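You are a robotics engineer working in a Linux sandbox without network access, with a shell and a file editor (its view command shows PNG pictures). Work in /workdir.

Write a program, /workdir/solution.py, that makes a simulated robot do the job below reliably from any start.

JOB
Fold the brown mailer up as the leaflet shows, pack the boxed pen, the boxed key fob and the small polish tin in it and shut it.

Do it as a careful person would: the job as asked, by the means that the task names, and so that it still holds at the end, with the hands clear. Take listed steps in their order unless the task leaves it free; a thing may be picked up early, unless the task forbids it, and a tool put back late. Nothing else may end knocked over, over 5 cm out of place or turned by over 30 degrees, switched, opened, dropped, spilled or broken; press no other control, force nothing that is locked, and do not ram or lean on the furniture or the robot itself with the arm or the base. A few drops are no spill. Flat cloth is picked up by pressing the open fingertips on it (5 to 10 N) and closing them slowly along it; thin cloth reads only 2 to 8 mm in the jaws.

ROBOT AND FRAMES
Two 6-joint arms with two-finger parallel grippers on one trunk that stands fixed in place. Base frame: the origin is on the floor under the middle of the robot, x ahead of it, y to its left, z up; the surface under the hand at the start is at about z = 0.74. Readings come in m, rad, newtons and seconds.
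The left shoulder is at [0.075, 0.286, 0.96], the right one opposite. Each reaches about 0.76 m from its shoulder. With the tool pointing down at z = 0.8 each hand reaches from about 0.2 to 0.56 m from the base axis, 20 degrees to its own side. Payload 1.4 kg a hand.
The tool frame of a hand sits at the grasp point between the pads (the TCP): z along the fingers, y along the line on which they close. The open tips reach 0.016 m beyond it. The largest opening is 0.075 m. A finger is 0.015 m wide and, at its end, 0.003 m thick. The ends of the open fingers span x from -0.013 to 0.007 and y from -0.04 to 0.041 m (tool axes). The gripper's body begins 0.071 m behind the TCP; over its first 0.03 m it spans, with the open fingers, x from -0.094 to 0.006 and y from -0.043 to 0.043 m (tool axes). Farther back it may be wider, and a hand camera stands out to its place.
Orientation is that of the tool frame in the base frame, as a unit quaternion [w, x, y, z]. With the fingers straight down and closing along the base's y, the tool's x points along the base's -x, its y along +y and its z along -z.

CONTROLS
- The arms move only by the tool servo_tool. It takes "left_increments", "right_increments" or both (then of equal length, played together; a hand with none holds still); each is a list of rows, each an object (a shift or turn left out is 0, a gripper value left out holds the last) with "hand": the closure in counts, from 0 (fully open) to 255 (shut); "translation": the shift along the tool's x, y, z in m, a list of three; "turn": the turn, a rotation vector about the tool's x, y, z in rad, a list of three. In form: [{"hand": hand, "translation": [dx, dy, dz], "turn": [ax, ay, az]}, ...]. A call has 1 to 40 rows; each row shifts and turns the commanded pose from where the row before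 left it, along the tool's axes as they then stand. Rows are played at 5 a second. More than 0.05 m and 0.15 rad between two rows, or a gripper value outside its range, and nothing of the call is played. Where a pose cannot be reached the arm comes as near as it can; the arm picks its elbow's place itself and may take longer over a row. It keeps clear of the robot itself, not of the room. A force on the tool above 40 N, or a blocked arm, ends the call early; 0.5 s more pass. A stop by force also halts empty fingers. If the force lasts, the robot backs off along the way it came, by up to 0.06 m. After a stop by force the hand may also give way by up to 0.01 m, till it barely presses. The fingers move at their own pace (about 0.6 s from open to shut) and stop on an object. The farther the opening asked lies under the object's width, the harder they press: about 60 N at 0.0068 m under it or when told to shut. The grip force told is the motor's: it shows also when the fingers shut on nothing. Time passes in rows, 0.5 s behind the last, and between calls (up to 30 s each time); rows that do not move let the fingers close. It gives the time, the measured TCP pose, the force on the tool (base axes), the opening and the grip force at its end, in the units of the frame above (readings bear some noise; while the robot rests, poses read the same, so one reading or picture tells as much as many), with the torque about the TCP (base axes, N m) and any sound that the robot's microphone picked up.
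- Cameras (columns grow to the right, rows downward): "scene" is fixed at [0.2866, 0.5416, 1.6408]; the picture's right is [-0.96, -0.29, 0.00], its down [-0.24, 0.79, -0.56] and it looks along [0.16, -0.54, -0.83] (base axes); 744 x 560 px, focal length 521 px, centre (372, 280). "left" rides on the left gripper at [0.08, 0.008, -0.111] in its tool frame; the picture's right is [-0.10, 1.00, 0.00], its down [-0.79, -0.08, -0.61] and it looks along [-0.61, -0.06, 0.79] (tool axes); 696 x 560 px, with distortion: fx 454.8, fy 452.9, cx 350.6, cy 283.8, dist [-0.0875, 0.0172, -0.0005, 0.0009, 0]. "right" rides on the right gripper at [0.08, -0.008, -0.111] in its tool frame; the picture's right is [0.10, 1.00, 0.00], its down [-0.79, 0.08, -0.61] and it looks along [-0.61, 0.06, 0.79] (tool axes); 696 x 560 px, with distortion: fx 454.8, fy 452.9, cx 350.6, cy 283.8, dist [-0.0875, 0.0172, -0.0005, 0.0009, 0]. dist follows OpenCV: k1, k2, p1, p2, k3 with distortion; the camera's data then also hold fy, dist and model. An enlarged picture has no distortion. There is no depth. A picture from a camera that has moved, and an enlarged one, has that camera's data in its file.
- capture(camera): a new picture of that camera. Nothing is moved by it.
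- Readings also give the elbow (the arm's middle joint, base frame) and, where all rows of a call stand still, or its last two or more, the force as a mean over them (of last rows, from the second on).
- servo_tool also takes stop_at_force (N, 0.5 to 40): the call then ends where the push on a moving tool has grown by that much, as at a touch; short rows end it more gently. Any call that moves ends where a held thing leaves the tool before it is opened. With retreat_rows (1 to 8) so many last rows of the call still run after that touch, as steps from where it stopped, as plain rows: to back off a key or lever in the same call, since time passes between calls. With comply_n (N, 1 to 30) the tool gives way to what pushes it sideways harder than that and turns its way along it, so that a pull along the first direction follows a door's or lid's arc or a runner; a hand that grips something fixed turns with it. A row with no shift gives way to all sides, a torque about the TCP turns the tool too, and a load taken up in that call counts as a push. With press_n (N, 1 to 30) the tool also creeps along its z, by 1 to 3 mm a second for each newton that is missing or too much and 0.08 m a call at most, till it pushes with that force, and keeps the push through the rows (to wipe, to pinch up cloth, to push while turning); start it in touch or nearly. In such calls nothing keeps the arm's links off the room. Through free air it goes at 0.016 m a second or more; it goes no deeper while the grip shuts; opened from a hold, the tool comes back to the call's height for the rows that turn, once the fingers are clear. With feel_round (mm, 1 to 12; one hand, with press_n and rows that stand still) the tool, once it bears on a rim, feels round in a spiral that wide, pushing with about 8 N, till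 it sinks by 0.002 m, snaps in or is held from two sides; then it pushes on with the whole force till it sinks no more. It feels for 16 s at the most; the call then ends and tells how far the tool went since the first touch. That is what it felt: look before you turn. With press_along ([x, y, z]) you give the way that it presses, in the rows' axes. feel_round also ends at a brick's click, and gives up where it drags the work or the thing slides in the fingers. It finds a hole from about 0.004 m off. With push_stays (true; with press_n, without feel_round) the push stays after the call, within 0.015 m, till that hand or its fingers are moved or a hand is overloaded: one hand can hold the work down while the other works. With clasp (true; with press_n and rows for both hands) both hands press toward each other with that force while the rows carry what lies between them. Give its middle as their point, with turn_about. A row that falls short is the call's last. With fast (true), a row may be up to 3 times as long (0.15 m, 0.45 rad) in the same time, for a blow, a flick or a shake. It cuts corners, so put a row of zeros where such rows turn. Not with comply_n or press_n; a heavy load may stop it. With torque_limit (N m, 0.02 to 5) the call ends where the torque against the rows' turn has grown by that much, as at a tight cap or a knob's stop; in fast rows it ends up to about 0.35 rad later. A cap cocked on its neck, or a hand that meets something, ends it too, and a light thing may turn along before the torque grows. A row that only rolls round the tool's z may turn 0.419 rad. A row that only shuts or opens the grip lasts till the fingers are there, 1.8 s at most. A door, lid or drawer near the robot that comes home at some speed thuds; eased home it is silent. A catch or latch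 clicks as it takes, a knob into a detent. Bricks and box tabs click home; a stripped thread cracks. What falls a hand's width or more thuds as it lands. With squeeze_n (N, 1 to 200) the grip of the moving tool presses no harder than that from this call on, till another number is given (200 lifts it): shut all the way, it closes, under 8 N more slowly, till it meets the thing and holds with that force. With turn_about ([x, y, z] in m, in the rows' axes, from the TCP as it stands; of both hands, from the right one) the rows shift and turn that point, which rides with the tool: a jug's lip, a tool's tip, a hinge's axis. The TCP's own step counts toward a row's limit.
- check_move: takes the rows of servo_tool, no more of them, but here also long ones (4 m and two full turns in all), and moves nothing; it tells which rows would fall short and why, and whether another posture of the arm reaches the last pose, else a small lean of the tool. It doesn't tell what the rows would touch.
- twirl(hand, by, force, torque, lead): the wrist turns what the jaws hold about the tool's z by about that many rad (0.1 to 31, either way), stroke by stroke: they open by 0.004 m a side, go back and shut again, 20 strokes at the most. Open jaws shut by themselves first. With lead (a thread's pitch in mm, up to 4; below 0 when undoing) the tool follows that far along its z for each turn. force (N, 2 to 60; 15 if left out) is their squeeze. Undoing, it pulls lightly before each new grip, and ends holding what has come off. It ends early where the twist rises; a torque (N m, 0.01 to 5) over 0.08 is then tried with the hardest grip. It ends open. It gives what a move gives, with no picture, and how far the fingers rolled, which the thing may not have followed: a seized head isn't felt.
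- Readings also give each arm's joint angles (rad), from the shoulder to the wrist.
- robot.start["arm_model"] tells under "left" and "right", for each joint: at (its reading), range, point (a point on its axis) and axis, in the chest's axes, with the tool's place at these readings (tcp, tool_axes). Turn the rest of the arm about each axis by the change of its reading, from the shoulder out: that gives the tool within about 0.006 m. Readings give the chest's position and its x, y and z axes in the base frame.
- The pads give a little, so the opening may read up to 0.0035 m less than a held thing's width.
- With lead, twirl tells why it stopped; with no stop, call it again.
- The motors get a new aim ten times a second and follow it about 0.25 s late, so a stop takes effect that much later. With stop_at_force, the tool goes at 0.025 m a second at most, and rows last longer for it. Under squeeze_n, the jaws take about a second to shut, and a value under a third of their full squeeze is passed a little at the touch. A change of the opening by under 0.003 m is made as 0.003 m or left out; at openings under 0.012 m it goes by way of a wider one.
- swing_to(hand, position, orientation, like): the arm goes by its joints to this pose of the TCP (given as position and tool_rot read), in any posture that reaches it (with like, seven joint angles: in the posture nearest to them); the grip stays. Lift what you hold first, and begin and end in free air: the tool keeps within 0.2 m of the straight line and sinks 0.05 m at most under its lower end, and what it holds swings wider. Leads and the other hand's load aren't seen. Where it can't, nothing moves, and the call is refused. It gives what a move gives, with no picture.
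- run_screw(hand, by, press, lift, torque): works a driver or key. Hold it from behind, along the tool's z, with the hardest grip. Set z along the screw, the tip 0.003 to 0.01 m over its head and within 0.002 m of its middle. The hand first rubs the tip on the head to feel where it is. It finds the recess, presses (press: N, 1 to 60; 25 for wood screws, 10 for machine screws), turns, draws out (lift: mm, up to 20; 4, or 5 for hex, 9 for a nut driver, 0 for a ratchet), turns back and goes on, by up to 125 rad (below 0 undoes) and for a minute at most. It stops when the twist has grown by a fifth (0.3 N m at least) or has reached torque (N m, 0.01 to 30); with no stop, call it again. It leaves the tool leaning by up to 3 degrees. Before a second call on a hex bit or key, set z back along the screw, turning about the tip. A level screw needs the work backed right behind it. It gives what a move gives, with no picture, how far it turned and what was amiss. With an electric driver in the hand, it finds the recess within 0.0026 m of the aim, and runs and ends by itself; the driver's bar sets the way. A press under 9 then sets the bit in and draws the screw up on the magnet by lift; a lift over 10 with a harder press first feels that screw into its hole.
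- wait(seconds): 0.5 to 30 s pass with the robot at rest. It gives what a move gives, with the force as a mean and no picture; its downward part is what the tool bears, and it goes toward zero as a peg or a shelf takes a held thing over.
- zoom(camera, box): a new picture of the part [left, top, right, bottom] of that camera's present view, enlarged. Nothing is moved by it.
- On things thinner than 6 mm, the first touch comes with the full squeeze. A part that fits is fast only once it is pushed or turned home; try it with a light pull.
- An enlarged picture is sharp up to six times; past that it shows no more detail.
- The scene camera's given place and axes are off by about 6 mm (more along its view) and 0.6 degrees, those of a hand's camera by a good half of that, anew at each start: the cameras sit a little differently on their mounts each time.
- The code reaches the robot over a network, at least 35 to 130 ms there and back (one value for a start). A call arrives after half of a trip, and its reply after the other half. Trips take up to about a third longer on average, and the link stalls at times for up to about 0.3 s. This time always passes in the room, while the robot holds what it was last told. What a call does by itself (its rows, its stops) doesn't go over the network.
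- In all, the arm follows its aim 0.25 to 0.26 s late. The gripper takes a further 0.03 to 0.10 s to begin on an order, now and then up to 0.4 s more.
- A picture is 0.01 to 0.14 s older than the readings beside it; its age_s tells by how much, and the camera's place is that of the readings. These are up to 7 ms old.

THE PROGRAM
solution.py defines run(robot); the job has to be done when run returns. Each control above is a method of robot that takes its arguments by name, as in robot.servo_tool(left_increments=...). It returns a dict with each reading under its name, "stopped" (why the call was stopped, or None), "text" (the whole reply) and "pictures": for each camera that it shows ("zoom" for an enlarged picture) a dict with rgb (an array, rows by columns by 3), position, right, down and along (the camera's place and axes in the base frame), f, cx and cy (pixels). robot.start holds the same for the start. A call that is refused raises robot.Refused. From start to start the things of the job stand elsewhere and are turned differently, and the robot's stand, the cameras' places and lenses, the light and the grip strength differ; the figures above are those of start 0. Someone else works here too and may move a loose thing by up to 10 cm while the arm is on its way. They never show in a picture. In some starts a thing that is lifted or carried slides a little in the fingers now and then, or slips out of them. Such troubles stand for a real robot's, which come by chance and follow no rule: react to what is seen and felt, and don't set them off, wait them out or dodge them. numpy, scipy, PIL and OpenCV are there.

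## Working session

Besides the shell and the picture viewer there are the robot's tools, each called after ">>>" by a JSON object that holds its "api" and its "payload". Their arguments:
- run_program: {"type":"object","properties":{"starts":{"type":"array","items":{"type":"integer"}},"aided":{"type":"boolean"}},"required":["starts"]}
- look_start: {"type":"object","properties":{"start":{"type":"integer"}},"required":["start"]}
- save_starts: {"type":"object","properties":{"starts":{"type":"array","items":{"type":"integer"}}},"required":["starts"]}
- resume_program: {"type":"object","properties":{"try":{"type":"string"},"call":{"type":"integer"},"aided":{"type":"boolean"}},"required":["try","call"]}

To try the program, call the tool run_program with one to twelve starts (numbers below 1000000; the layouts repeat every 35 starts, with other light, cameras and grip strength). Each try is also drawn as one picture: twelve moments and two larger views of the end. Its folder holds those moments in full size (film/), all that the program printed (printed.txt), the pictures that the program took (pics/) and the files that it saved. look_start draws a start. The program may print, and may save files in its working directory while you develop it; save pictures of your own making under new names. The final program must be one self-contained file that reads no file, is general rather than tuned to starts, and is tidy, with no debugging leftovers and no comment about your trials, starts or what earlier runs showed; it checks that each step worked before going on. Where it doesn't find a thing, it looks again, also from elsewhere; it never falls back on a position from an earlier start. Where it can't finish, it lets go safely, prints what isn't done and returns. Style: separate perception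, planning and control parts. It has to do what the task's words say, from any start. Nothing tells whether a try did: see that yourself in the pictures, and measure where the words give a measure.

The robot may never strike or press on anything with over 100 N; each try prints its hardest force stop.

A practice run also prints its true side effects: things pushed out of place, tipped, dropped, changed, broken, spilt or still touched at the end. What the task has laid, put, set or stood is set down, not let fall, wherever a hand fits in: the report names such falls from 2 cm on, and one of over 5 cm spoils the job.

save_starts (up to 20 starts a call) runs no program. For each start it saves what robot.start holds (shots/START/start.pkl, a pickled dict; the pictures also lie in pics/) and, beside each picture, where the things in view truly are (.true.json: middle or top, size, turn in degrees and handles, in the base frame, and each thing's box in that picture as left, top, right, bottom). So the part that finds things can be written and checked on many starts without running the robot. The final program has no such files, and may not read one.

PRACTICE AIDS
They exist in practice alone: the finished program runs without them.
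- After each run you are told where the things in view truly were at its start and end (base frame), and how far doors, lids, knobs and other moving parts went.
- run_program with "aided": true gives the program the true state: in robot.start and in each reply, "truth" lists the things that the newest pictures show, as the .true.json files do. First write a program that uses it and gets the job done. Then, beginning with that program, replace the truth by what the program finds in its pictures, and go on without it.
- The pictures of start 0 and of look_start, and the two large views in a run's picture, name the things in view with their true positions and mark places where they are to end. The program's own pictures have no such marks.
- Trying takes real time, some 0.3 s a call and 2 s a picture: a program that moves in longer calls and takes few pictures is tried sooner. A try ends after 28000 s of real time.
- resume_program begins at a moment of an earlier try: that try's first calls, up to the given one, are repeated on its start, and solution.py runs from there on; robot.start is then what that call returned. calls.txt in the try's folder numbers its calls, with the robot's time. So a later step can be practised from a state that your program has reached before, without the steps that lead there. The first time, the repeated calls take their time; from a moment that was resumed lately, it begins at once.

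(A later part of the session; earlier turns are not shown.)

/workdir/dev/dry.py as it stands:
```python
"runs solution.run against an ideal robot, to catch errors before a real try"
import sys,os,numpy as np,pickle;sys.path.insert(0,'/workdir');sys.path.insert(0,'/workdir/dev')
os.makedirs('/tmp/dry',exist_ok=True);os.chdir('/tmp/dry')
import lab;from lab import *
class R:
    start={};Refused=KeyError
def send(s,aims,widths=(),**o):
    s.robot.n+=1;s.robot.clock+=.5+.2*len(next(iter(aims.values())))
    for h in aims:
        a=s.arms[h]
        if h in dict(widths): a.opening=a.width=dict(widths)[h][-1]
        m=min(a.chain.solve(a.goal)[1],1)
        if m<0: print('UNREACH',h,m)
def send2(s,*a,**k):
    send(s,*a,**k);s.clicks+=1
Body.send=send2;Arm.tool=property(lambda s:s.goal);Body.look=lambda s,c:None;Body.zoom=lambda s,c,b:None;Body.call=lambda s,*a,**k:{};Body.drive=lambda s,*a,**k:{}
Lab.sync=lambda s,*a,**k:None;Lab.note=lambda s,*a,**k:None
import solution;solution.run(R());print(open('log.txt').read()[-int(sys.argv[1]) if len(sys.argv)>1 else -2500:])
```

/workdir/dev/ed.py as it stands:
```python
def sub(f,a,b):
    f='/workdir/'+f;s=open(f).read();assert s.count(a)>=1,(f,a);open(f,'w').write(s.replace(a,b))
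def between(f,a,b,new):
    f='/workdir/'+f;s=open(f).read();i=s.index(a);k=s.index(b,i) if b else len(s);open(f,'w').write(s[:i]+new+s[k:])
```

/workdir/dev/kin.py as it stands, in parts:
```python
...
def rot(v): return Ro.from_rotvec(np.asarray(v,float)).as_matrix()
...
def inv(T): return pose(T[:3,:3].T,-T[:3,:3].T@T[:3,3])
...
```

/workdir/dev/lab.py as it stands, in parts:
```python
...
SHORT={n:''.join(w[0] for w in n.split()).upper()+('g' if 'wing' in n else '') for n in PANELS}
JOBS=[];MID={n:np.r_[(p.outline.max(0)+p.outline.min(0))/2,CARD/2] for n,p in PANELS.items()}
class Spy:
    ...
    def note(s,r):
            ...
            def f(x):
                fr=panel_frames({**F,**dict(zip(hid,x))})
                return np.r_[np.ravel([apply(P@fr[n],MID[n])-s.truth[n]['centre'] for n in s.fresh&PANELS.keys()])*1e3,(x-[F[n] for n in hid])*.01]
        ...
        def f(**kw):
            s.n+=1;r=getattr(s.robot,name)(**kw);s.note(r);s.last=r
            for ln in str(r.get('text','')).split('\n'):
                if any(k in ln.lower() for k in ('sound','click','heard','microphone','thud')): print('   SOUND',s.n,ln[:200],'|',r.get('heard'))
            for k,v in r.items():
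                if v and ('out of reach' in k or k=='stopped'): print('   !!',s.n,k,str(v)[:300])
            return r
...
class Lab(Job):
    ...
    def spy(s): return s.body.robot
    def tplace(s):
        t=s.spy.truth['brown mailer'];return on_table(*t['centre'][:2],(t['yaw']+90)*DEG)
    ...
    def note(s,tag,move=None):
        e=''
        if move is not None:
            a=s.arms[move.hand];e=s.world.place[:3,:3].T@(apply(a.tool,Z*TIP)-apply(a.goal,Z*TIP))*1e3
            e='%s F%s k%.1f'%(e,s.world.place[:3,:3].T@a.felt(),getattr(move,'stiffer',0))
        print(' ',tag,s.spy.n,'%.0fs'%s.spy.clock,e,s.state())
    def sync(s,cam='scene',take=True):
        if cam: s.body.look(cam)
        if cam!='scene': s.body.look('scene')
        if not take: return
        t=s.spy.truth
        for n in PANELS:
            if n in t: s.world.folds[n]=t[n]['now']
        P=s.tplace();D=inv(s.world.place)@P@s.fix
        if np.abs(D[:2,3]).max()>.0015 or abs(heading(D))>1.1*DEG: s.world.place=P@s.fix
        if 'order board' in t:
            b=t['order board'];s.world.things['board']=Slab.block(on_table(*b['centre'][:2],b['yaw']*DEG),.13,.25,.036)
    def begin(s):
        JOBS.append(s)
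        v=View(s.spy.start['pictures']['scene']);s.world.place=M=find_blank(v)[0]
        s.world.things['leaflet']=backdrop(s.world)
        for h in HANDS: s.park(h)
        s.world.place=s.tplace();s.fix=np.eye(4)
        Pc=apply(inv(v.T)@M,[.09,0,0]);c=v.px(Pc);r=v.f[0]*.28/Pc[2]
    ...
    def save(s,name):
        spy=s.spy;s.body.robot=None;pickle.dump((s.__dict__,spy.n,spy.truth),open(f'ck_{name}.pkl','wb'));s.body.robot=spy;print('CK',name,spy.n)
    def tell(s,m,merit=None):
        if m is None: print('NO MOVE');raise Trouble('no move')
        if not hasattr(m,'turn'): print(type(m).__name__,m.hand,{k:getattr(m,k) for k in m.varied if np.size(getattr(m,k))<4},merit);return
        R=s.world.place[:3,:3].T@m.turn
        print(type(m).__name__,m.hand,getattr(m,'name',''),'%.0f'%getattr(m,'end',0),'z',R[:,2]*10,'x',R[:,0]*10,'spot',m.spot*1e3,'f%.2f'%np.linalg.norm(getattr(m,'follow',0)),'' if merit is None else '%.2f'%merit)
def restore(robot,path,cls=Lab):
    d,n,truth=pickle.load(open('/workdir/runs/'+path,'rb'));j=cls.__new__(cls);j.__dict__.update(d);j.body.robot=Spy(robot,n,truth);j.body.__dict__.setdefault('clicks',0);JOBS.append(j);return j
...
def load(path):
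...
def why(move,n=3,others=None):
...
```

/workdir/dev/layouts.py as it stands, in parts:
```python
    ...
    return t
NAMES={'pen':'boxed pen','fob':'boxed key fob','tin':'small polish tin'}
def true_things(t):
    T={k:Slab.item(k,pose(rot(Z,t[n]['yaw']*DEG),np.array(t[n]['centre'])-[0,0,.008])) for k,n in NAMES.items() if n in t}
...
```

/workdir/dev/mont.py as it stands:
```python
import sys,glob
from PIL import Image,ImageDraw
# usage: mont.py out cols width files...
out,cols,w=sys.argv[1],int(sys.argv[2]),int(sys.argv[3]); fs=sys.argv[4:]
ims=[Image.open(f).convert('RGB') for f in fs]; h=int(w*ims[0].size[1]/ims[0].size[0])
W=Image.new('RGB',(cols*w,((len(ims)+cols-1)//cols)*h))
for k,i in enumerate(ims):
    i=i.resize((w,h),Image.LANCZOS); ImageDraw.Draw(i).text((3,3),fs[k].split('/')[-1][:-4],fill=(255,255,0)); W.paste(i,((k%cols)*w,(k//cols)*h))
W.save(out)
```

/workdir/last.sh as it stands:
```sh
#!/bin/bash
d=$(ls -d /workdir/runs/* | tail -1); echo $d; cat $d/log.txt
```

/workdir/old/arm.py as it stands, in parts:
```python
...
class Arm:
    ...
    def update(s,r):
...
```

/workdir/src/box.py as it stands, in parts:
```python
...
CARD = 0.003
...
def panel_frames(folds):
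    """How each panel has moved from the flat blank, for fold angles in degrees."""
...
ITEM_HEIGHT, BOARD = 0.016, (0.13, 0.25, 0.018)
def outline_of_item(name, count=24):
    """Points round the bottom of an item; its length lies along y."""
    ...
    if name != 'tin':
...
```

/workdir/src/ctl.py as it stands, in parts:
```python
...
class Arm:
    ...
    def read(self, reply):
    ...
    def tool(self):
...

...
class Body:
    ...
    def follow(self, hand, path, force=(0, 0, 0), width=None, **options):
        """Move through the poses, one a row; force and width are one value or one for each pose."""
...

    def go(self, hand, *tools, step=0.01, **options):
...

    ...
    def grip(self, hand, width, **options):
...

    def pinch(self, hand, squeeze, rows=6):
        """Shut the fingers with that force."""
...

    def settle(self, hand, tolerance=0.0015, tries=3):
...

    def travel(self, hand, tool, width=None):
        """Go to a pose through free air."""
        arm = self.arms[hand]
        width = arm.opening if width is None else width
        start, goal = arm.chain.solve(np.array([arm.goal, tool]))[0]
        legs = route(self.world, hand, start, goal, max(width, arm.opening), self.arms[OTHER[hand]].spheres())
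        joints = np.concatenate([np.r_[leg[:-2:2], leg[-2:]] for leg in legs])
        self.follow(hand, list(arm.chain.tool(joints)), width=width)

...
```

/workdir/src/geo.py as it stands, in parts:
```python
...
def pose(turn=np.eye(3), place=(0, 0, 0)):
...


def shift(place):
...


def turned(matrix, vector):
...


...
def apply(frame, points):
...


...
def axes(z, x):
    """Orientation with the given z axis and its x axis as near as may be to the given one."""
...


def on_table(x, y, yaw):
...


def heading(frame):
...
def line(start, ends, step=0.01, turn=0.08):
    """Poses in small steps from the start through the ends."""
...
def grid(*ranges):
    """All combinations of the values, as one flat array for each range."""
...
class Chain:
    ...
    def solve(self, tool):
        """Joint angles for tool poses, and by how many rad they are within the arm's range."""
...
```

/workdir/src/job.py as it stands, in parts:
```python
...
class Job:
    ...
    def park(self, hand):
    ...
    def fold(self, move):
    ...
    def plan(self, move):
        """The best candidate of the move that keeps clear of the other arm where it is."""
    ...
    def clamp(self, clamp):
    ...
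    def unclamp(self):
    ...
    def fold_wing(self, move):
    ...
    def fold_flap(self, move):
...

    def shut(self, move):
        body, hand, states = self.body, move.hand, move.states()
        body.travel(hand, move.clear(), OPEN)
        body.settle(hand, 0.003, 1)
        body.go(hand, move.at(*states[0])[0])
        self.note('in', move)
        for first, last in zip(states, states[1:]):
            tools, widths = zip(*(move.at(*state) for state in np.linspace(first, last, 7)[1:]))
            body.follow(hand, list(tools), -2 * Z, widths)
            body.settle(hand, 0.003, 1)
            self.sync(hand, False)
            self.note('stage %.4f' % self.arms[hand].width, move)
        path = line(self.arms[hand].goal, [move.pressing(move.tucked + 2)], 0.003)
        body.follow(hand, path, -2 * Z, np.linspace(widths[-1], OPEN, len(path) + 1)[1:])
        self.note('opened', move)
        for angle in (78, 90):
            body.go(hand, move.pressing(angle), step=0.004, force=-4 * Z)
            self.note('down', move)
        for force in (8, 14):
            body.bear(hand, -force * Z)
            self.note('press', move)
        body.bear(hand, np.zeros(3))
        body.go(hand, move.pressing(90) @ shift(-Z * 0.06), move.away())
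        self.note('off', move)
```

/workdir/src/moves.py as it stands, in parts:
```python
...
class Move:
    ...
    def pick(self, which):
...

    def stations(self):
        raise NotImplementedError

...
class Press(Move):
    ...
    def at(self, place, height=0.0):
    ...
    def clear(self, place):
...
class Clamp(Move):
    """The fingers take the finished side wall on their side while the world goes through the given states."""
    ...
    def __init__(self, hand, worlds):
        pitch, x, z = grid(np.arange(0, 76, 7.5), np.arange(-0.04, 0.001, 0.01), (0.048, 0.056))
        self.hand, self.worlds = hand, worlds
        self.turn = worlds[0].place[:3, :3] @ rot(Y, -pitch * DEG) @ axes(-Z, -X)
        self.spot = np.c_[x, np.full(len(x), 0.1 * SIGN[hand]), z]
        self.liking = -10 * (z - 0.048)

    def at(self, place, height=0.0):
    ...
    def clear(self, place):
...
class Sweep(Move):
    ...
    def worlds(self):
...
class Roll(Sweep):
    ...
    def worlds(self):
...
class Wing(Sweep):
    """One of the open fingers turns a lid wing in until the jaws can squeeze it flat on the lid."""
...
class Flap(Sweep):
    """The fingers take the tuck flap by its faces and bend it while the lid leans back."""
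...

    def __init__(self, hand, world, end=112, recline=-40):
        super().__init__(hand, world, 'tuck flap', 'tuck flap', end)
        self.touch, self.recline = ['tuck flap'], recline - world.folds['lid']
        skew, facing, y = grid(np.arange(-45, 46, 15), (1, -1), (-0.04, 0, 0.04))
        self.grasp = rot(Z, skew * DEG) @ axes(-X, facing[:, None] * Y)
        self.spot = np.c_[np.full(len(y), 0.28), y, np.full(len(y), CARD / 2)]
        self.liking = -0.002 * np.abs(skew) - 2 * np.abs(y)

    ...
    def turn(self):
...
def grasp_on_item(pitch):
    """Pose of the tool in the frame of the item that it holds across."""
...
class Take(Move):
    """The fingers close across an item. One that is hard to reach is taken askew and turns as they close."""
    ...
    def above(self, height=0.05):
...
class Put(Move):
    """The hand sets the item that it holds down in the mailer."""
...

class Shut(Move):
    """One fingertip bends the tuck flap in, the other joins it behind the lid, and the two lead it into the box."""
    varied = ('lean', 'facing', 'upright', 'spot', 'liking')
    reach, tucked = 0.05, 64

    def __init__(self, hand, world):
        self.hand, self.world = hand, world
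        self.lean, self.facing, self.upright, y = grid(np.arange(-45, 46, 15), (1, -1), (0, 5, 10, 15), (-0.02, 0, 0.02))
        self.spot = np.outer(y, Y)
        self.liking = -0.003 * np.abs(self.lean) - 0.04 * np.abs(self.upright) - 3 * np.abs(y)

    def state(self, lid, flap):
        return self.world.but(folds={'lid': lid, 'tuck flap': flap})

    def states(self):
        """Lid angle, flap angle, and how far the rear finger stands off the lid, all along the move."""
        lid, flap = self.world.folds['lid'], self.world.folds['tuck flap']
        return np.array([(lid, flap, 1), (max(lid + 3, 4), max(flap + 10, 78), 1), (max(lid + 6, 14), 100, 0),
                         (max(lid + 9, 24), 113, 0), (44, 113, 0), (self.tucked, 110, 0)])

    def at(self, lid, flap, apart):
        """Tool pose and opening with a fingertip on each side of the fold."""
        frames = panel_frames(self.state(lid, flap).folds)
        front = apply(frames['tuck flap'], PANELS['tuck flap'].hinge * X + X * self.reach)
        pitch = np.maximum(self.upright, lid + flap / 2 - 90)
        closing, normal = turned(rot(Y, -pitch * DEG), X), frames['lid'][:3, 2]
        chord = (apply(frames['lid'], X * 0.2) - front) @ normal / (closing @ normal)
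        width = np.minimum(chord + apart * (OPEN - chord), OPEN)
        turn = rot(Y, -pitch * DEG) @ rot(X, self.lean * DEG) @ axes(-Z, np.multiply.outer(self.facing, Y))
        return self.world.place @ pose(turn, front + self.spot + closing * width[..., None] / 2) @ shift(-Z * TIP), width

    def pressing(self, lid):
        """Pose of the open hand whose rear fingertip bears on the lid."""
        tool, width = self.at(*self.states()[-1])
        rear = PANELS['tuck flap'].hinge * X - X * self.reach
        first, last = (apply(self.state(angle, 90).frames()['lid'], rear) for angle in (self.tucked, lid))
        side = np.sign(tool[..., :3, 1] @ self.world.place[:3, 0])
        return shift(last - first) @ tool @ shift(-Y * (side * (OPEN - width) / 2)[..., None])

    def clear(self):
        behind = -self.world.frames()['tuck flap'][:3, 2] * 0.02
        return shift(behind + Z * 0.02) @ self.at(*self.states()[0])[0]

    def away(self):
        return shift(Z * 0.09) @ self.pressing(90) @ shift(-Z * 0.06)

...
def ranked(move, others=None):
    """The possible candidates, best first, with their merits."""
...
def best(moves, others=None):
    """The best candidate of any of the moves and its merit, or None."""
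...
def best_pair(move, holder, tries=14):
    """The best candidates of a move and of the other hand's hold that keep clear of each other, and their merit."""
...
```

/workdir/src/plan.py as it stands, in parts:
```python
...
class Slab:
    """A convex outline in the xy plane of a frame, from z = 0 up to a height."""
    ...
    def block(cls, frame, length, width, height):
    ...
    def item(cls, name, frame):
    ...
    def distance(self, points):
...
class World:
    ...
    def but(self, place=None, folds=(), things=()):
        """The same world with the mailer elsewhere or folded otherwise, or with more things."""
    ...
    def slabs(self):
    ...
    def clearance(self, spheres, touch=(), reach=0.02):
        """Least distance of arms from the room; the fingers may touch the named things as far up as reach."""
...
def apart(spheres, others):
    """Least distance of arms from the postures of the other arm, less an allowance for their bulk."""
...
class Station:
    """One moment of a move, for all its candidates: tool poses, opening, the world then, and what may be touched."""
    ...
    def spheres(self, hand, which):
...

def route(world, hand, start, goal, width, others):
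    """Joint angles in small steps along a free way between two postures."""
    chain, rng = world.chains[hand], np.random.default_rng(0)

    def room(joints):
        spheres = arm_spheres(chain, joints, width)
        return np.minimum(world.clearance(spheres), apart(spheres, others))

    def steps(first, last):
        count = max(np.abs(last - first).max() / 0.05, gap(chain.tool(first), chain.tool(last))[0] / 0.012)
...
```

```bash
cd /workdir && python3 - <<'EOF'
import sys;sys.path.insert(0,'dev')
from ed import sub
sub('src/plan.py',"def route(world, hand, start, goal, width, others):\n    \"\"\"Joint angles in small steps along a free way between two postures.\"\"\"","def route(world, hand, start, goal, width, others, cargo=()):\n    \"\"\"Joint angles in small steps along a free way between two postures; cargo holds points of a carried item.\"\"\"")
sub('src/plan.py',"""        return np.minimum(world.clearance(spheres), apart(spheres, others))

    def steps""","""        least = np.minimum(world.clearance(spheres), apart(spheres, others))
        for point in cargo:
            points = (chain.tool(joints) @ shift(point))[..., :3, 3]
            least = np.min([least] + [slab.distance(points) for slab in world.slabs().values()], 0)
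        return least

    def steps""")
sub('src/plan.py',"""        for point in cargo:
            points = (chain.tool(joints) @ shift(point))[..., :3, 3]
            least = np.min([least] + [slab.distance(points) for slab in world.slabs().values()], 0)
""","""        if len(cargo):
            points = (chain.tool(joints)[:, None] @ shift(cargo))[..., :3, 3]
            least = np.min([least] + [slab.distance(points).min(1) for slab in world.slabs().values()], 0)
""")
sub('src/ctl.py',"""    def travel(self, hand, tool, width=None):
        \"\"\"Go to a pose through free air.\"\"\"
        arm = self.arms[hand]
        width = arm.opening if width is None else width
        start, goal = arm.chain.solve(np.array([arm.goal, tool]))[0]
        legs = route(self.world, hand, start, goal, max(width, arm.opening), self.arms[OTHER[hand]].spheres())
""","""    def travel(self, hand, tool, width=None, cargo=()):
        \"\"\"Go to a pose through free air.\"\"\"
        arm, others = self.arms[hand], self.arms[OTHER[hand]].spheres()
        start, goal = arm.chain.solve(np.array([arm.goal, tool]))[0]
        legs = route(self.world, hand, start, goal, max(width or 0, arm.opening), others, cargo)
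""")
sub('src/moves.py',"""    def stations(self):
        return [Station(self.at(height), self.width""","""    def cargo(self):
        return apply(inv(grasp_on_item(self.pitch)), outline_of_item(self.name, 16))

    def stations(self):
        return [Station(self.at(height), self.width""")
sub('src/moves.py',"end=112, recline=-40","end=112, recline=-60")
sub('src/job.py',"    def shut(self, move):","""    def take(self, move):
        body, hand = self.body, move.hand
        body.travel(hand, move.above(), move.width)
        body.settle(hand, 0.002, 2)
        self.sync(hand, False)
        body.go(hand, move.above(0.012))
        body.settle(hand, 0.002, 2)
        body.go(hand, move.tools, step=0.004)
        body.settle(hand, 0.002, 1)
        body.pinch(hand, 10, 9)
        self.note('grasp %.4f' % self.arms[hand].width, move)
        del self.world.things[move.name]
        body.go(hand, move.above(), shift(Z * 0.03) @ move.above())
        self.sync(hand, False)

    def put(self, move):
        body, hand = self.body, move.hand
        body.travel(hand, move.at(0.095), cargo=move.cargo())
        self.sync(hand, False)
        for height in (0.06, 0.02, 0):
            body.go(hand, move.at(height), step=0.006)
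            body.settle(hand, 0.002, 2)
            self.note('down %.4f' % self.arms[hand].width, move)
        body.grip(hand, move.width, squeeze_n=200)
        body.go(hand, move.at(0.03), move.at(0.095))
        put = inv(self.world.place) @ move.put
        self.world.things[move.name] = Slab.item(move.name, self.world.place @ pose(rot(Z, heading(put)), [*put[:2, 3], CARD]))

    def pack(self, name):
        take, merits = ranked(Take('right', self.world.but(), name))
        pitches, first = np.unique(take.pitch, return_index=True)
        put = self.plan(Put('right', self.world.but(), name, pitches, (merits + take.liking)[first]))
        take = take.pick(first[list(pitches).index(put.pitch)])
        print(take.pitch, take.liking, (inv(self.world.place) @ put.put)[:3] * [10, 10, 10, 1e3])
        self.take(take)
        self.put(put)

    def shut(self, move):""")
sub('dev/lab.py',"""        if 'order board' in t:
            b=t['order board'];s.world.things['board']=Slab.block(on_table(*b['centre'][:2],b['yaw']*DEG),.13,.25,.036)
""","""        if 'order board' in t:
            b=t['order board'];s.world.things['board']=Slab.block(on_table(*b['centre'][:2],b['yaw']*DEG),*BOARD)
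        for k,n in NAMES.items():
            if n in s.spy.fresh: s.world.things[k]=Slab.item(k,pose(rot(Z,t[n]['yaw']*DEG),np.array(t[n]['centre'])-[0,0,.008]))
    def items(s):
        t=s.spy.truth
        for k,n in NAMES.items(): print('    ',k,apply(inv(s.tplace()),t[n]['centre'])*1e3,(t[n]['yaw']-heading(s.tplace())/DEG).round(),t[n].get('tilt'),n in s.spy.fresh)
""")
sub('dev/lab.py',"JOBS=[];","NAMES={'pen':'boxed pen','fob':'boxed key fob','tin':'small polish tin'}\nJOBS=[];")
sub('dev/dry.py',"Lab.sync=lambda s,*a,**k:None;","Lab.sync=(lambda f:lambda s,*a,**k:None if 'pen' in s.world.things or 'fob' in s.world.things or not hasattr(s,'fix') else (setattr(s.spy,'fresh',set(NAMES.values())),f(s)))(Lab.sync);")
EOF
cat > solution.py <<'EOF'
import sys; sys.path.insert(0,'/workdir/dev')
from lab import *
@quiet
def run(robot):
    j=restore(robot,'079_start17/ck_wing1.pkl');w=j.world;b=j.body;j.sync()
    m=j.plan(Flap('left',w.but()));j.fold_flap(m);j.sync('left');j.note('flap');j.save('flap')
    j.unclamp();j.park('right');j.sync()
    m=Wing('right',w.but());m,h,s=best_pair(m,Clamp('left',m.worlds()));j.tell(m,s);j.tell(h)
    j.clamp(h);j.note('clamped',h);j.fold_wing(m);j.sync('right');j.note('wing');j.unclamp()
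    for h in HANDS: j.park(h)
    j.save('flaps')
EOF
python3 dev/dry.py
```

```text
Flap left tuck flap 112 z [ 0.8 -5.  -8.6] x [ 0.5  8.7 -5. ] spot [280.    0.    1.5] f0.00 
CK flap 576
Wing right right lid wing 128 z [ 1.3  9.9 -0.6] x [-4.1 -0.  -9.1] spot [ 192. -139.    0.] f0.00 0.42
Clamp left  0 z [ 7.9  0.  -6.1] x [-6.1  0.  -7.9] spot [  0. 100.  48.] f0.00 
CK flaps 602
real 1
```

```bash
cd /workdir && cat >> solution.py <<'EOF'
    j.sync();w.folds.update({'front wall':89,'back wall':89,'lid':lid})
    for k in ('pen','fob','tin'):
        j.pack(k);j.sync('right');j.note(k);j.items();j.save(k)
    j.park('right');j.sync('left');w.folds.update({'front wall':89,'back wall':89,'lid':lid})
    m=j.plan(Shut('left',w.but()));j.shut(m);j.save('shut');j.sync('left');j.note('look')
    j.park('left');j.sync();j.note('end')
EOF
sed -i "s/j.note('flap');/j.note('flap');lid=w.folds['lid'];/" solution.py; python3 dev/dry.py
```

```text
Flap left tuck flap 112 z [ 0.8 -5.  -8.6] x [ 0.5  8.7 -5. ] spot [280.    0.    1.5] f0.00 
CK flap 576
Wing right right lid wing 128 z [ 1.3  9.9 -0.6] x [-4.1 -0.  -9.1] spot [ 192. -139.    0.] f0.00 0.42
Clamp left  0 z [ 7.9  0.  -6.1] x [-6.1  0.  -7.9] spot [  0. 100.  48.] f0.00 
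CK flaps 602
Put right {'pitch': np.float64(-15.0), 'liking': np.float64(2.8585065948676442)} None
-15.0 -0.03 [[ -9.1  -0.   -4.2  34. ]
 [  0.  -10.    0.    0. ]
 [ -4.2   0.    9.1  13.5]]
     pen [ -81.3 -400.7   26. ] -145.0 0 True
     fob [-130.8 -459.8   26. ] -145.0 0 True
     tin [-199.6 -349.1   26. ] -145.0 0 True
CK pen 613
Put right {'pitch': np.float64(-22.5), 'liking': np.float64(1.4341972498327726)} None
-22.5 -0.045 [[-10.  -0.   0. -14.]
 [  0. -10.   0. -44.]
 [  0.   0.  10.  16.]]
     pen [ -81.3 -400.7   26. ] -145.0 0 True
     fob [-130.8 -459.8   26. ] -145.0 0 True
     tin [-199.6 -349.1   26. ] -145.0 0 True
CK fob 624
Put right {'pitch': np.float64(-22.5), 'liking': np.float64(0.9091972498327742)} None
-22.5 -0.045 [[  0.  -10.   -0.  -16. ]
 [  9.4   0.   -3.4  40. ]
 [  3.4   0.    9.4  16. ]]
     pen [ -81.3 -400.7   26. ] -145.0 0 True
     fob [-130.8 -459.8   26. ] -145.0 0 True
     tin [-199.6 -349.1   26. ] -145.0 0 True
CK tin 635
Shut left {'lean': np.int64(-45), 'facing': np.int64(1), 'upright': np.int64(15), 'spot': array([0., 0., 0.]), 'liking': np.float64(-0.735)} None
CK shut 650
real 4
```

>>> {"api": "resume_program", "payload": {"try": "runs/079_start17", "call": 566, "aided": true}}

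```text
start 17: the program ran to its end; ended at 1219 s after 175 calls; force stops 0; side effects: none; picture: runs/082_start17/film.png
truly, at the start (base frame, m): brown mailer middle [0.341, 0.09, 0.741], turned -69.0 degrees; boxed pen middle [0.413, -0.265, 0.766], turned -139.0 degrees; brown mailer inside top [0.345, 0.092, 0.743], turned -69.0 degrees; boxed key fob middle [0.37, -0.329, 0.766], turned -139.0 degrees; small polish tin middle [0.29, -0.226, 0.766], turned -139.0 degrees; brown mailer front wall middle [0.251, 0.055, 0.741], turned to 0.0 degrees (shut 90.0, open 0.0); order board middle [0.365, -0.267, 0.749], turned -139.0 degrees; brown mailer right front ear middle [0.299, -0.064, 0.741], turned to -0.0 degrees (shut 90.0, open 0.0); brown mailer right outer wall middle [0.392, -0.039, 0.741], turned to 0.0 degrees (shut 90.0, open 0.0); brown mailer left front ear middle [0.206, 0.174, 0.741], turned to -0.0 degrees (shut 90.0, open 0.0); brown mailer right inner wall middle [0.42, -0.111, 0.741], turned to 0.0 degrees (shut 90.0, open 0.0); brown mailer right wall top middle [0.406, -0.076, 0.741], turned to 0.0 degrees (shut 90.0, open 0.0); brown mailer back wall middle [0.432, 0.125, 0.741], turned to -0.0 degrees (shut 90.0, open 0.0); brown mailer left outer wall middle [0.291, 0.219, 0.741], turned to 0.0 degrees (shut 90.0, open 0.0); brown mailer right back ear middle [0.477, 0.006, 0.741], turned to 0.0 degrees (shut 90.0, open 0.0); brown mailer left wall top middle [0.276, 0.256, 0.741], turned to 0.0 degrees (shut 90.0, open 0.0)
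truly, at the end (base frame, m): brown mailer middle [0.486, 0.145, 0.741], turned -86.0 degrees; boxed key fob middle [0.473, 0.097, 0.751], turned 4.0 degrees; small polish tin middle [0.466, 0.184, 0.751], turned 153.0 degrees; order board middle [0.365, -0.267, 0.749], turned -139.0 degrees; brown mailer left wall top middle [0.479, 0.245, 0.813], turned to 81.6 degrees (shut 90.0, open 0.0); brown mailer left lid wing middle [0.476, 0.234, 0.826], turned to 96.1 degrees (shut 90.0, open 0.0); brown mailer left outer wall middle [0.479, 0.248, 0.777], turned to 89.7 degrees (shut 90.0, open 0.0); brown mailer left inner wall middle [0.48, 0.241, 0.779], turned to 97.8 degrees (shut 90.0, open 0.0)
truly, parts that move: brown mailer front wall turns from 90 (shut) to 0 (open) degrees: 0 at the start, 0 to 91.1 on the way, 90.9 at the end; brown mailer right front ear turns from 90 (shut) to 0 (open) degrees: -0 at the start, -0 to 89.6 on the way, 89.5 at the end; brown mailer right outer wall turns from 90 (shut) to 0 (open) degrees: 0 at the start, 0 to 90.3 on the way, 89.6 at the end; brown mailer left front ear turns from 90 (shut) to 0 (open) degrees: -0 at the start, -0 to 89.6 on the way, 89.6 at the end; brown mailer right inner wall turns from 90 (shut) to 0 (open) degrees: 0 at the start, 0 to 90.9 on the way, 90.9 at the end; brown mailer right wall top turns from 90 (shut) to 0 (open) degrees: 0 at the start, 0 to 89.7 on the way, 88.5 at the end; brown mailer back wall turns from 90 (shut) to 0 (open) degrees: -0 at the start, -0 to 91.1 on the way, 91.1 at the end; brown mailer left outer wall turns from 90 (shut) to 0 (open) degrees: 0 at the start, 0 to 90.3 on the way, 89.7 at the end
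```

```bash
cd /workdir && ./last.sh | sed -E 's/ (L|R)(FE|BE|OW|WT|IW)[=~][0-9]+//g; s/ (FW|LLWg|RLWg)[=~][0-9]+//g; s/ k[0-9.]+ / /' | grep -v -E '^  (stage|in|settled|squeez).*k?' | cut -c1-130
```

```text
/workdir/runs/082_start17
Flap left tuck flap 112 z [ 0.8 -5.  -8.6] x [ 0.5  8.7 -5. ] spot [280.    0.    1.5] f0.00 
  grasp 0.0025 571 978s [-0.3  5.7 -2.5] F[-0.6 -0.6 -0.6] (0.452 0.142 0.742 y6 t0) BW=89 L=7
  off 578 991s [0.9 2.8 0.8] F[ 0.3 -0.4 -0.8] (0.453 0.142 0.741 y5 t0) BW=89 L=-22 TF=53
  flap 580 991s  (0.453 0.142 0.741 y5 t0) BW=89 L=-22 TF=53
CK flap 580
Wing right right lid wing 128 z [ 1.3  9.9 -0.5] x [-3.8 -0.  -9.2] spot [ 192. -139.    0.] f0.00 0.42
Clamp left  0 z [ 7.9  0.  -6.1] x [-6.1  0.  -7.9] spot [  0. 100.  48.] f0.00 
  clamped 591 1013s [4.4 1.6 4.3] F[-3.1  0.7 -3.5] (0.453 0.145 0.742 y6 t0) BW=89 L=-22 TF~53
  off 608 1043s [-0.8  1.5 -5.3] F[-1.1 -1.1 -2.6] (0.454 0.146 0.741 y6 t0) BW=90 L~-27 TF~53
  wing 610 1043s  (0.454 0.146 0.741 y6 t0) BW=90 L~-27 TF~53
CK flaps 615
Put right {'pitch': np.float64(-22.5), 'liking': np.float64(2.8420700274800064)} None
-22.5 -0.045 [[ -9.1  -0.   -4.2  34. ]
 [  0.  -10.    0.    0. ]
 [ -4.2   0.    9.1  13.5]]
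  grasp 0.0341 626 1071s [-0.9  0.  -1.3] F[-0.5  0.7  0.4] (0.455 0.146 0.741 y6 t0) BW~90 L~-27 TF~53
  down 0.0333 635 1084s [-1.1  2.  -2.4] F[ 1.5  0.2 -1.2] (0.455 0.146 0.741 y6 t0) BW=90 L=-22 TF~53
  down 0.0333 638 1088s [-2.5 -3.9 -7.5] F[-1.9 -1.3  5.2] (0.455 0.146 0.741 y6 t0) BW=90 L=-22 TF~53
  down 0.0333 641 1090s [0.1 2.  1.3] F[-0.  -0.3 -1.7] (0.455 0.146 0.741 y6 t0) BW=90 L=-22 TF~53
  pen 645 1095s  (0.455 0.146 0.741 y6 t0) BW=90 L=-22 TF=53
     pen [31.5  2.7 11. ] -1.0 0 True
     fob [-134.2 -463.5   26. ] -145.0 0 True
     tin [-203.  -352.7   26. ] -145.0 0 True
CK pen 645
Put right {'pitch': np.float64(-22.5), 'liking': np.float64(1.4341972498327726)} None
-22.5 -0.045 [[-10.  -0.   0. -16.]
 [  0. -10.   0. -44.]
 [  0.   0.  10.  16.]]
  grasp 0.0371 656 1110s [1.1 0.7 0.6] F[-0.3 -0.2 -0.3] (0.455 0.146 0.741 y6 t0) BW~90 L~-27 TF~53
  down 0.0351 665 1123s [-0.6 -0.1 -3.5] F[-0.2 -0.6  1.7] (0.455 0.146 0.741 y6 t0) BW=90 L=-22 TF~53
  down 0.0351 668 1126s [3.1 1.7 0.1] F[-0.3 -0.5  1.1] (0.454 0.146 0.741 y6 t0) BW=90 L=-22 TF~53
  down 0.0351 671 1129s [ 1.3 -1.1 -5.4] F[-0.6 -0.8  2.1] (0.454 0.146 0.741 y6 t0) BW=90 L=-22 TF~53
  fob 675 1133s  (0.454 0.146 0.741 y6 t0) BW=90 L=-22 TF=53
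     pen [32.5  2.6 11. ] -1.0 0 True
     fob [-17.  -46.5  11. ] 0.0 0 True
     tin [-202.  -352.8   26. ] -145.0 0 True
CK fob 675
Put right {'pitch': np.float64(-22.5), 'liking': np.float64(0.8867092371243236)} None
-22.5 -0.045 [[  0.  -10.   -0.  -16. ]
 [  9.4   0.   -3.4  40. ]
 [  3.4   0.    9.4  16. ]]
  grasp 0.0468 685 1148s [0.9 1.1 0.7] F[-0.1 -0.1 -0.5] (0.454 0.146 0.741 y6 t0) BW~90 L~-28 TF~53
  down 0.0468 694 1160s [ 0.6 -0.9 -5.1] F[-0.4 -1.2  2.9] (0.454 0.146 0.741 y6 t0) BW=90 L=-22 TF~53
  down 0.0468 697 1164s [2.9 2.3 1.8] F[-0.3 -0.6  0.9] (0.454 0.146 0.741 y6 t0) BW=90 L=-22 TF~53
  down 0.0468 700 1166s [ 0.1  0.3 -5.2] F[-0.4 -1.1  1.8] (0.454 0.146 0.741 y6 t0) BW=90 L~-22 TF~53
  tin 704 1171s  (0.454 0.146 0.741 y6 t0) BW=90 L=-22 TF~53
     pen [32.5  2.6 11. ] -1.0 0 True
     fob [-17.  -46.5  11. ] 0.0 0 True
     tin [-16.9  40.   11. ] 149.0 0 True
CK tin 704
Shut left {'lean': np.int64(-45), 'facing': np.int64(1), 'upright': np.int64(15), 'spot': array([0., 0., 0.]), 'liking': np.float6
  opened 731 1201s [-2.6  3.9 -3.6] F[ 2.4 -3.2 -6.6] (0.488 0.143 0.741 y5 t0) BW=91 L=75 TF=58
  down 732 1203s [-4.5  6.8 -5.9] F[ 1.8 -2.7 -6.7] (0.488 0.143 0.741 y5 t0) BW=91 L=86 TF=48
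  down 733 1204s [2.9 4.5 5. ] F[  4.2  -5.3 -11.5] (0.488 0.143 0.741 y5 t0) BW=91 L=86 TF=46
  press 734 1205s [3.8 4.2 4.9] F[  3.1  -4.3 -14.5] (0.488 0.143 0.741 y5 t0) BW=91 L=87 TF=46
  press 735 1206s [3.6 4.2 4.3] F[  2.4  -3.7 -20.2] (0.488 0.143 0.741 y5 t0) BW=91 L=87 TF=46
  off 737 1211s [1.9 2.5 2.4] F[ 1.6 -2.2 -3.3] (0.486 0.145 0.741 y4 t0) BW=91 L=54 TF=50
CK shut 737
  look 739 1211s  (0.486 0.145 0.741 y4 t0) BW=91 L=54 TF=50
  end 741 1219s  (0.486 0.145 0.741 y4 t0) BW~92 L~48 TF~50
real 252
```

```bash
cd /workdir && ./last.sh | sed -E 's/ (L|R)(FE|BE|OW|WT|IW)[=~][0-9]+//g; s/ (FW|LLWg|RLWg)[=~][0-9]+//g; s/ k[0-9.]+ / /' | sed -n '/^Shut/,/opened/p' | cut -c1-130; cd runs/082_start17/pics; f=$(ls *_left.png | tail -6 | head -5); python3 ../../../dev/mont.py /tmp/m.png 5 380 $f $(ls *_scene.png | tail -7 | head -5)
```

```text
Shut left {'lean': np.int64(-45), 'facing': np.int64(1), 'upright': np.int64(15), 'spot': array([0., 0., 0.]), 'liking': np.float6
  in 710 1185s [-1.4  5.5 -0.7] F[ 1.4 -1.2 -3.6] (0.454 0.146 0.741 y6 t0) BW=90 L=-20 TF=57
  stage 0.0747 714 1188s [-1.4  3.7 -3.7] F[ 0.8 -1.8 -3.2] (0.454 0.146 0.741 y6 t0) BW=91 L=13 TF=70
  stage 0.0513 718 1190s [-2.3  2.4  4.3] F[ 3.9 -5.2 -8.6] (0.459 0.143 0.741 y7 t0) BW=91 L=32 TF=69
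  stage 0.0485 722 1193s [-5.8  1.3 -1.5] F[ 2.6 -2.3 -4.9] (0.465 0.142 0.741 y7 t0) BW=91 L=54 TF=54
  stage 0.0545 726 1196s [-5.5  3.4 -4.4] F[ 1.3 -2.1 -4.1] (0.465 0.142 0.741 y7 t0) BW=91 L=73 TF=54
  stage 0.0575 730 1200s [-4.6  1.4 -4.6] F[ 5.2 -5.2 -7.8] (0.488 0.143 0.741 y5 t0) BW=91 L=76 TF=60
  opened 731 1201s [-2.6  3.9 -3.6] F[ 2.4 -3.2 -6.6] (0.488 0.143 0.741 y5 t0) BW=91 L=75 TF=58
```

View /tmp/m.png

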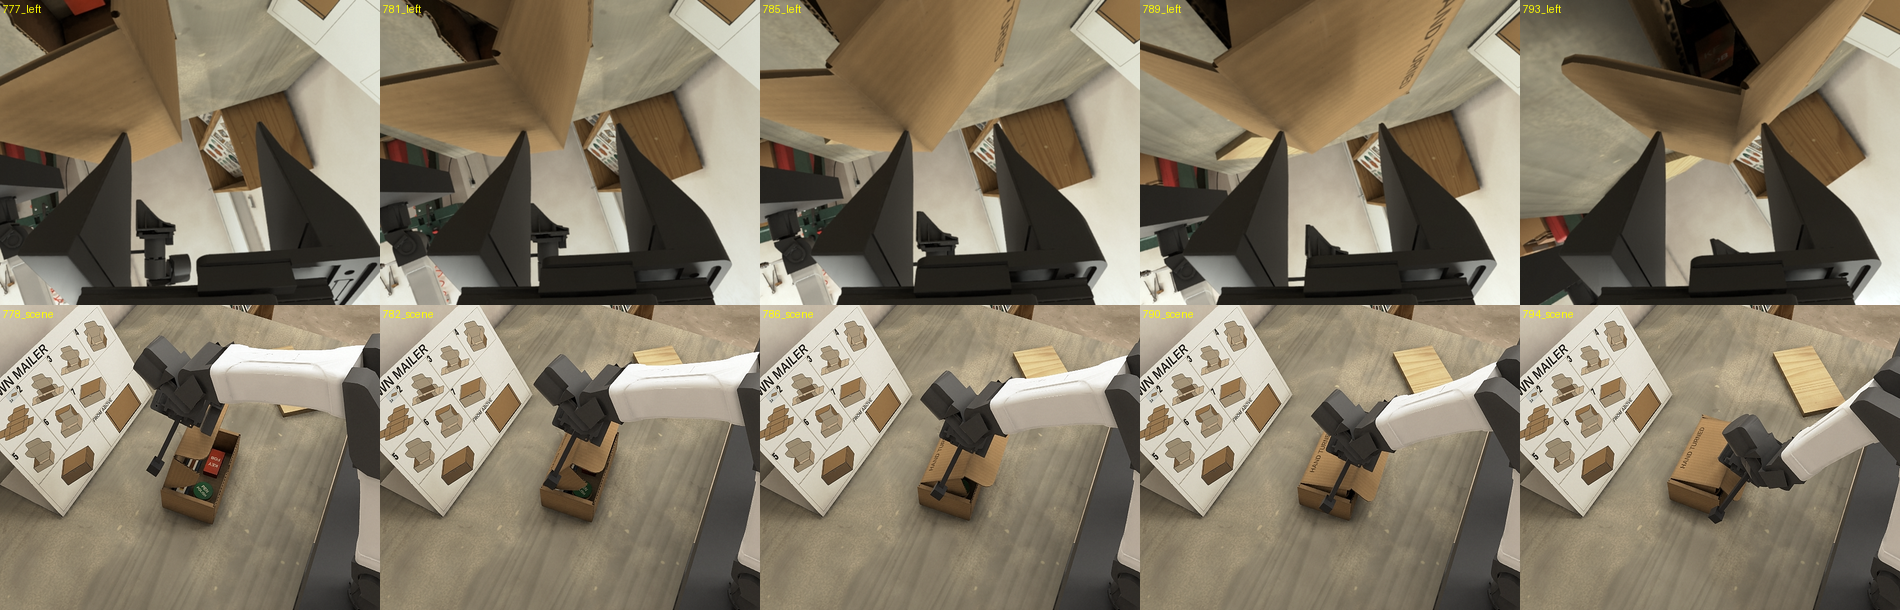

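```bash
cd /workdir && python3 - <<'EOF'
import sys;sys.path.insert(0,'dev')
from ed import sub
sub('src/moves.py',"""        return np.array([(lid, flap, 1), (max(lid + 3, 4), max(flap + 10, 78), 1), (max(lid + 6, 14), 100, 0),
                         (max(lid + 9, 24), 113, 0), (44, 113, 0), (self.tucked, 110, 0)])
""","""        bent = max(lid + 9, 29)
        return np.array([(lid, flap, 1), (lid + 0.3 * (bent - lid), flap + 9, 1), (lid + 0.8 * (bent - lid), flap + 15, 1),
                         (bent, flap + 26, 0.6), (bent, 113, 0), (max(bent, 46), 113, 0), (self.tucked, 110, 0)])

    def worlds(self):
        \"\"\"The first part of the move, during which the other hand holds the mailer.\"\"\"
        return [self.state(*state[:2]) for state in self.states()[:self.held]]

    def swept(self):
        return super().swept()[:self.held]
""")
sub('src/moves.py',"reach, tucked = 0.05, 64","reach, held, tucked = 0.05, 5, 64")
sub('src/moves.py',"end=112, recline=-60","end=120, recline=-60")
sub('src/moves.py',"pitch, x, z = grid(np.arange(0, 76, 7.5), np.arange(-0.04, 0.001, 0.01), (0.048, 0.056))","pitch, x, z = grid(np.arange(0, 83, 7.5), np.arange(-0.04, 0.001, 0.01), (0.048, 0.056))")
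s=open('src/job.py').read()
a=s.index('    def shut(self, move):');b=s.index('        path = line(self.arms[hand].goal, [move.pressing(move.tucked')
s=s[:a]+'''    def shut(self, move):
        body, hand, states = self.body, move.hand, move.states()
        body.travel(hand, move.clear(), OPEN)
        body.settle(hand, 0.003, 1)
        body.go(hand, move.at(*states[0])[0])
        self.note('in', move)
        for k in range(1, len(states)):
            if k == move.held and self.holder:
                self.unclamp()
                self.park(OTHER[hand])
            tools, widths = zip(*(move.at(*state) for state in np.linspace(states[k - 1], states[k], 7)[1:]))
            body.follow(hand, list(tools), -2 * Z, widths)
            body.settle(hand, 0.003, 1)
            self.world.folds = move.state(*states[k, :2]).folds
            self.sync(hand, False)
            self.note('stage %.4f %s' % (self.arms[hand].width, states[k, :2]), move)
'''+s[b:]
open('src/job.py','w').write(s)
EOF
cat > /tmp/t2.py <<'EOF'
import sys;sys.path.insert(0,'/workdir/dev')
from lab import *
j=load('082_start17/ck_tin.pkl');w=j.world
w.folds.update({'front wall':89,'back wall':89,'lid':-22,'tuck flap':57})
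for pl in [(.456,.147,7),(.42,.147,7),(.42,.17,-10),(.39,.15,0),(.40,.15,-25),(.42,.05,20)]:
    ww=w.but(on_table(pl[0],pl[1],pl[2]*DEG))
    for h in HANDS:
        s=Shut(h,ww);c=Clamp(OTHER[h],s.worlds());print(pl,h,'%.2f %.2f'%(best([s])[1],best([c])[1]),end=' ');s,c,q=best_pair(s,c)
        if s: print(s.lean,s.upright,s.spot*1e3,c.spot*1e3,ww.place[:3,:3].T@c.turn[:,2],q)
        else: print()
EOF
python3 /tmp/t2.py
```

```text
(0.456, 0.147, 7) left 0.73 -1.00 
(0.456, 0.147, 7) right -1.00 -1.00 
(0.42, 0.147, 7) left 0.66 -1.00 
(0.42, 0.147, 7) right -1.00 -1.00 
(0.42, 0.17, -10) left 0.57 -1.00 
(0.42, 0.17, -10) right -1.00 -1.00 
(0.39, 0.15, 0) left 0.74 -1.00 
(0.39, 0.15, 0) right -1.00 -1.00 
(0.4, 0.15, -25) left 0.46 -1.00 
(0.4, 0.15, -25) right 0.57 -1.00 
(0.42, 0.05, 20) left 0.74 -1.00 
(0.42, 0.05, 20) right -1.00 -1.00 
```

```bash
cd /workdir && cat > /tmp/t3.py <<'EOF'
import sys;sys.path.insert(0,'/workdir/dev')
from lab import *
j=load('082_start17/ck_tin.pkl');w=j.world
w.folds.update({'front wall':89,'back wall':89,'lid':-22,'tuck flap':57})
for pl in [(.456,.147,7),(.42,.147,7),(.45,.1,30)]:
    ww=w.but(on_table(pl[0],pl[1],pl[2]*DEG));s=Shut('left',ww);print(s.states()[:,:2].tolist())
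    for n in (2,3,5):
        c=Clamp('right',s.worlds()[:n]);why(c,2)
EOF
python3 /tmp/t3.py
```

```text
[[-22.0, 57.0], [-6.700000000000001, 66.0], [18.800000000000004, 72.0], [29.0, 83.0], [29.0, 113.0], [46.0, 113.0], [64.0, 110.0]]
cands 120 reachable 98 ok 16
  merit 0.70 margin 0.65 z [ 7.9  0.  -6.1] x [-6.1 -0.  -7.9] 0.0123 st0 front wall depth -0.036
  merit 0.68 margin 0.60 z [ 7.1  0.  -7.1] x [-7.1 -0.  -7.1] 0.0117 st0 front wall depth -0.023
cands 120 reachable 98 ok 0
  merit 0.18 margin 0.72 z [ 8.7 -0.  -5. ] x [-5.   0.  -8.7] 0.0025 st0 front wall depth -0.023
  merit 0.13 margin 0.73 z [ 9.2  0.  -3.8] x [-3.8 -0.  -9.2] 0.0018 st0 right lid wing depth -0.051
cands 120 reachable 98 ok 0
  merit -0.24 margin 0.74 z [ 9.2  0.  -3.8] x [-3.8 -0.  -9.2] -0.0034 st1 tuck flap depth -0.051
  merit -0.27 margin 0.71 z [ 9.2  0.  -3.8] x [-3.8 -0.  -9.2] -0.0038 st0 front wall depth -0.011
[[-22.0, 57.0], [-6.700000000000001, 66.0], [18.800000000000004, 72.0], [29.0, 83.0], [29.0, 113.0], [46.0, 113.0], [64.0, 110.0]]
cands 120 reachable 106 ok 16
  merit 0.70 margin 0.71 z [ 7.9  0.  -6.1] x [-6.1 -0.  -7.9] 0.0123 st0 front wall depth -0.036
  merit 0.68 margin 0.66 z [ 7.1  0.  -7.1] x [-7.1 -0.  -7.1] 0.0117 st0 front wall depth -0.023
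cands 120 reachable 106 ok 0
  merit 0.18 margin 0.77 z [ 8.7 -0.  -5. ] x [-5.   0.  -8.7] 0.0025 st0 front wall depth -0.023
  merit 0.13 margin 0.71 z [ 9.2  0.  -3.8] x [-3.8 -0.  -9.2] 0.0018 st0 right lid wing depth -0.051
cands 120 reachable 106 ok 0
  merit -0.24 margin 0.67 z [ 9.2  0.  -3.8] x [-3.8 -0.  -9.2] -0.0034 st1 tuck flap depth -0.051
  merit -0.27 margin 0.63 z [ 9.2  0.  -3.8] x [-3.8 -0.  -9.2] -0.0038 st0 front wall depth -0.011
[[-22.0, 57.0], [-6.700000000000001, 66.0], [18.800000000000004, 72.0], [29.0, 83.0], [29.0, 113.0], [46.0, 113.0], [64.0, 110.0]]
cands 120 reachable 89 ok 16
  merit 0.70 margin 0.73 z [ 7.9  0.  -6.1] x [-6.1 -0.  -7.9] 0.0123 st0 front wall depth -0.036
  merit 0.68 margin 0.68 z [ 7.1 -0.  -7.1] x [-7.1  0.  -7.1] 0.0117 st0 front wall depth -0.023
cands 120 reachable 89 ok 0
  merit 0.18 margin 0.78 z [ 8.7  0.  -5. ] x [-5.   0.  -8.7] 0.0025 st0 front wall depth -0.023
  merit 0.13 margin 0.67 z [ 9.2  0.  -3.8] x [-3.8  0.  -9.2] 0.0018 st0 right lid wing depth -0.051
cands 120 reachable 89 ok 0
  merit -0.24 margin 0.61 z [ 9.2  0.  -3.8] x [-3.8  0.  -9.2] -0.0034 st1 tuck flap depth -0.051
  merit -0.27 margin 0.56 z [ 9.2  0.  -3.8] x [-3.8  0.  -9.2] -0.0038 st0 front wall depth -0.011
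```

```bash
cd /workdir && python3 - <<'EOF'
import sys;sys.path.insert(0,'dev')
from ed import sub
s=open('src/moves.py').read()
a=s.index('class Shut(');b=s.index('    def pressing(self, lid):')
s=s[:a]+'''class Shut(Move):
    """One fingertip bends the tuck flap in, the other joins it behind the lid, and the two lead it into the box.

    The tip only holds on the flap by the edge of its pad, so the hand has to be as upright as it can."""
    varied = ('lean', 'facing', 'first', 'upright', 'spot', 'liking')
    reach, bent, tucked = 0.052, 4, 64

    def __init__(self, hand, world):
        self.hand, self.world = hand, world
        self.lean, self.facing, self.first, self.upright, y = grid(
            np.arange(-52.5, 53, 7.5), (1, -1), (0, 10, 20), (-10, -5, 0, 5), (-0.02, 0, 0.02))
        self.spot = np.outer(y, Y)
        self.liking = -0.003 * np.abs(self.lean) - 0.002 * self.first - 0.03 * self.upright - 3 * np.abs(y)

    def state(self, lid, flap):
        return self.world.but(folds={'lid': lid, 'tuck flap': flap})

    def states(self):
        """Lid angle, flap angle, and how far the rear finger stands off the lid, all along the move."""
        lid, flap = self.world.folds['lid'], self.world.folds['tuck flap']
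        over = max(lid + 12, 23)
        return np.array([(lid, flap, 1), (lid + 0.3 * (over - lid), flap + 9, 1), (over - 2, flap + 17, 1),
                         (over, max(flap + 25, 95), 0), (over + 2, 113, 0), (max(over + 4, 46), 113, 0),
                         (self.tucked, 110, 0)])

    def at(self, lid, flap, apart):
        """Tool pose and opening with a fingertip on each side of the fold."""
        frames = panel_frames(self.state(lid, flap).folds)
        front = apply(frames['tuck flap'], PANELS['tuck flap'].hinge * X + X * self.reach)
        early = np.interp(lid + flap, (40, 90), (1, 0))
        pitch = np.maximum(early * self.first + (1 - early) * self.upright, lid + flap / 2 - 90)
        closing, normal = turned(rot(Y, -pitch * DEG), X), frames['lid'][:3, 2]
        chord = (apply(frames['lid'], X * 0.2) - front) @ normal / (closing @ normal)
        width = np.minimum(chord + apart * (OPEN - chord), OPEN)
        turn = rot(Y, -pitch * DEG) @ rot(X, self.lean * DEG) @ axes(-Z, np.multiply.outer(self.facing, Y))
        return self.world.place @ pose(turn, front + self.spot + closing * width[..., None] / 2) @ shift(-Z * TIP), width

'''+s[b:]
open('src/moves.py','w').write(s)
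sub('src/job.py',"""            if k == move.held and self.holder:
                self.unclamp()
                self.park(OTHER[hand])
""","")
sub('src/moves.py',"np.arange(0, 83, 7.5), np.arange(-0.04","np.arange(0, 76, 7.5), np.arange(-0.04")
EOF
cat > /tmp/t2.py <<'EOF'
import sys;sys.path.insert(0,'/workdir/dev')
from lab import *
j=load('082_start17/ck_tin.pkl');w=j.world
w.folds.update({'front wall':89,'back wall':89,'lid':-22,'tuck flap':57})
for pl in [(.456,.147,7),(.42,.147,7),(.42,.17,-10),(.39,.15,0),(.40,.15,-25),(.42,.05,20),(.42,.15,20)]:
    ww=w.but(on_table(pl[0],pl[1],pl[2]*DEG))
    for h in HANDS:
        s,q=best([Shut(h,ww)])
        if s: print(pl,h,s.lean,s.facing,s.first,s.upright,s.spot*1e3,q)
EOF
python3 /tmp/t2.py
cat > solution.py <<'EOF'
import sys; sys.path.insert(0,'/workdir/dev')
from lab import *
@quiet
def run(robot):
    j=restore(robot,'082_start17/ck_tin.pkl');w=j.world;b=j.body
    j.park('right');j.sync('left');w.folds.update({'front wall':89,'back wall':89,'lid':-22})
    m=j.plan(Shut('left',w.but()));j.shut(m);j.save('shut');j.sync('left');j.note('look')
EOF
python3 dev/dry.py
```

```text
(0.456, 0.147, 7) left -37.5 1 20 -10 [0. 0. 0.] 0.8386288642158715
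(0.42, 0.147, 7) left -30.0 1 20 -10 [0. 0. 0.] 0.929971718080904
(0.42, 0.17, -10) left -7.5 -1 20 -10 [0. 0. 0.] 0.6801988293185299
(0.39, 0.15, 0) left -22.5 1 20 -10 [0. 0. 0.] 0.9237004760420351
(0.4, 0.15, -25) left 0.0 1 20 -5 [0. 0. 0.] 0.8234412821606125
(0.4, 0.15, -25) right 45.0 -1 20 -10 [0. 0. 0.] 0.6829590051516453
(0.42, 0.05, 20) left -30.0 1 20 -10 [0. 0. 0.] 0.9268489197010588
(0.42, 0.15, 20) left -22.5 1 20 -10 [0. 0. 0.] 0.9237003588729762
Shut left {'lean': np.float64(-37.5), 'facing': np.int64(1), 'first': np.int64(20), 'upright': np.int64(-10), 'spot': array([0., 0., 0.]), 'liking': np.float64(0.1475)} None
CK shut 720
real 0
```

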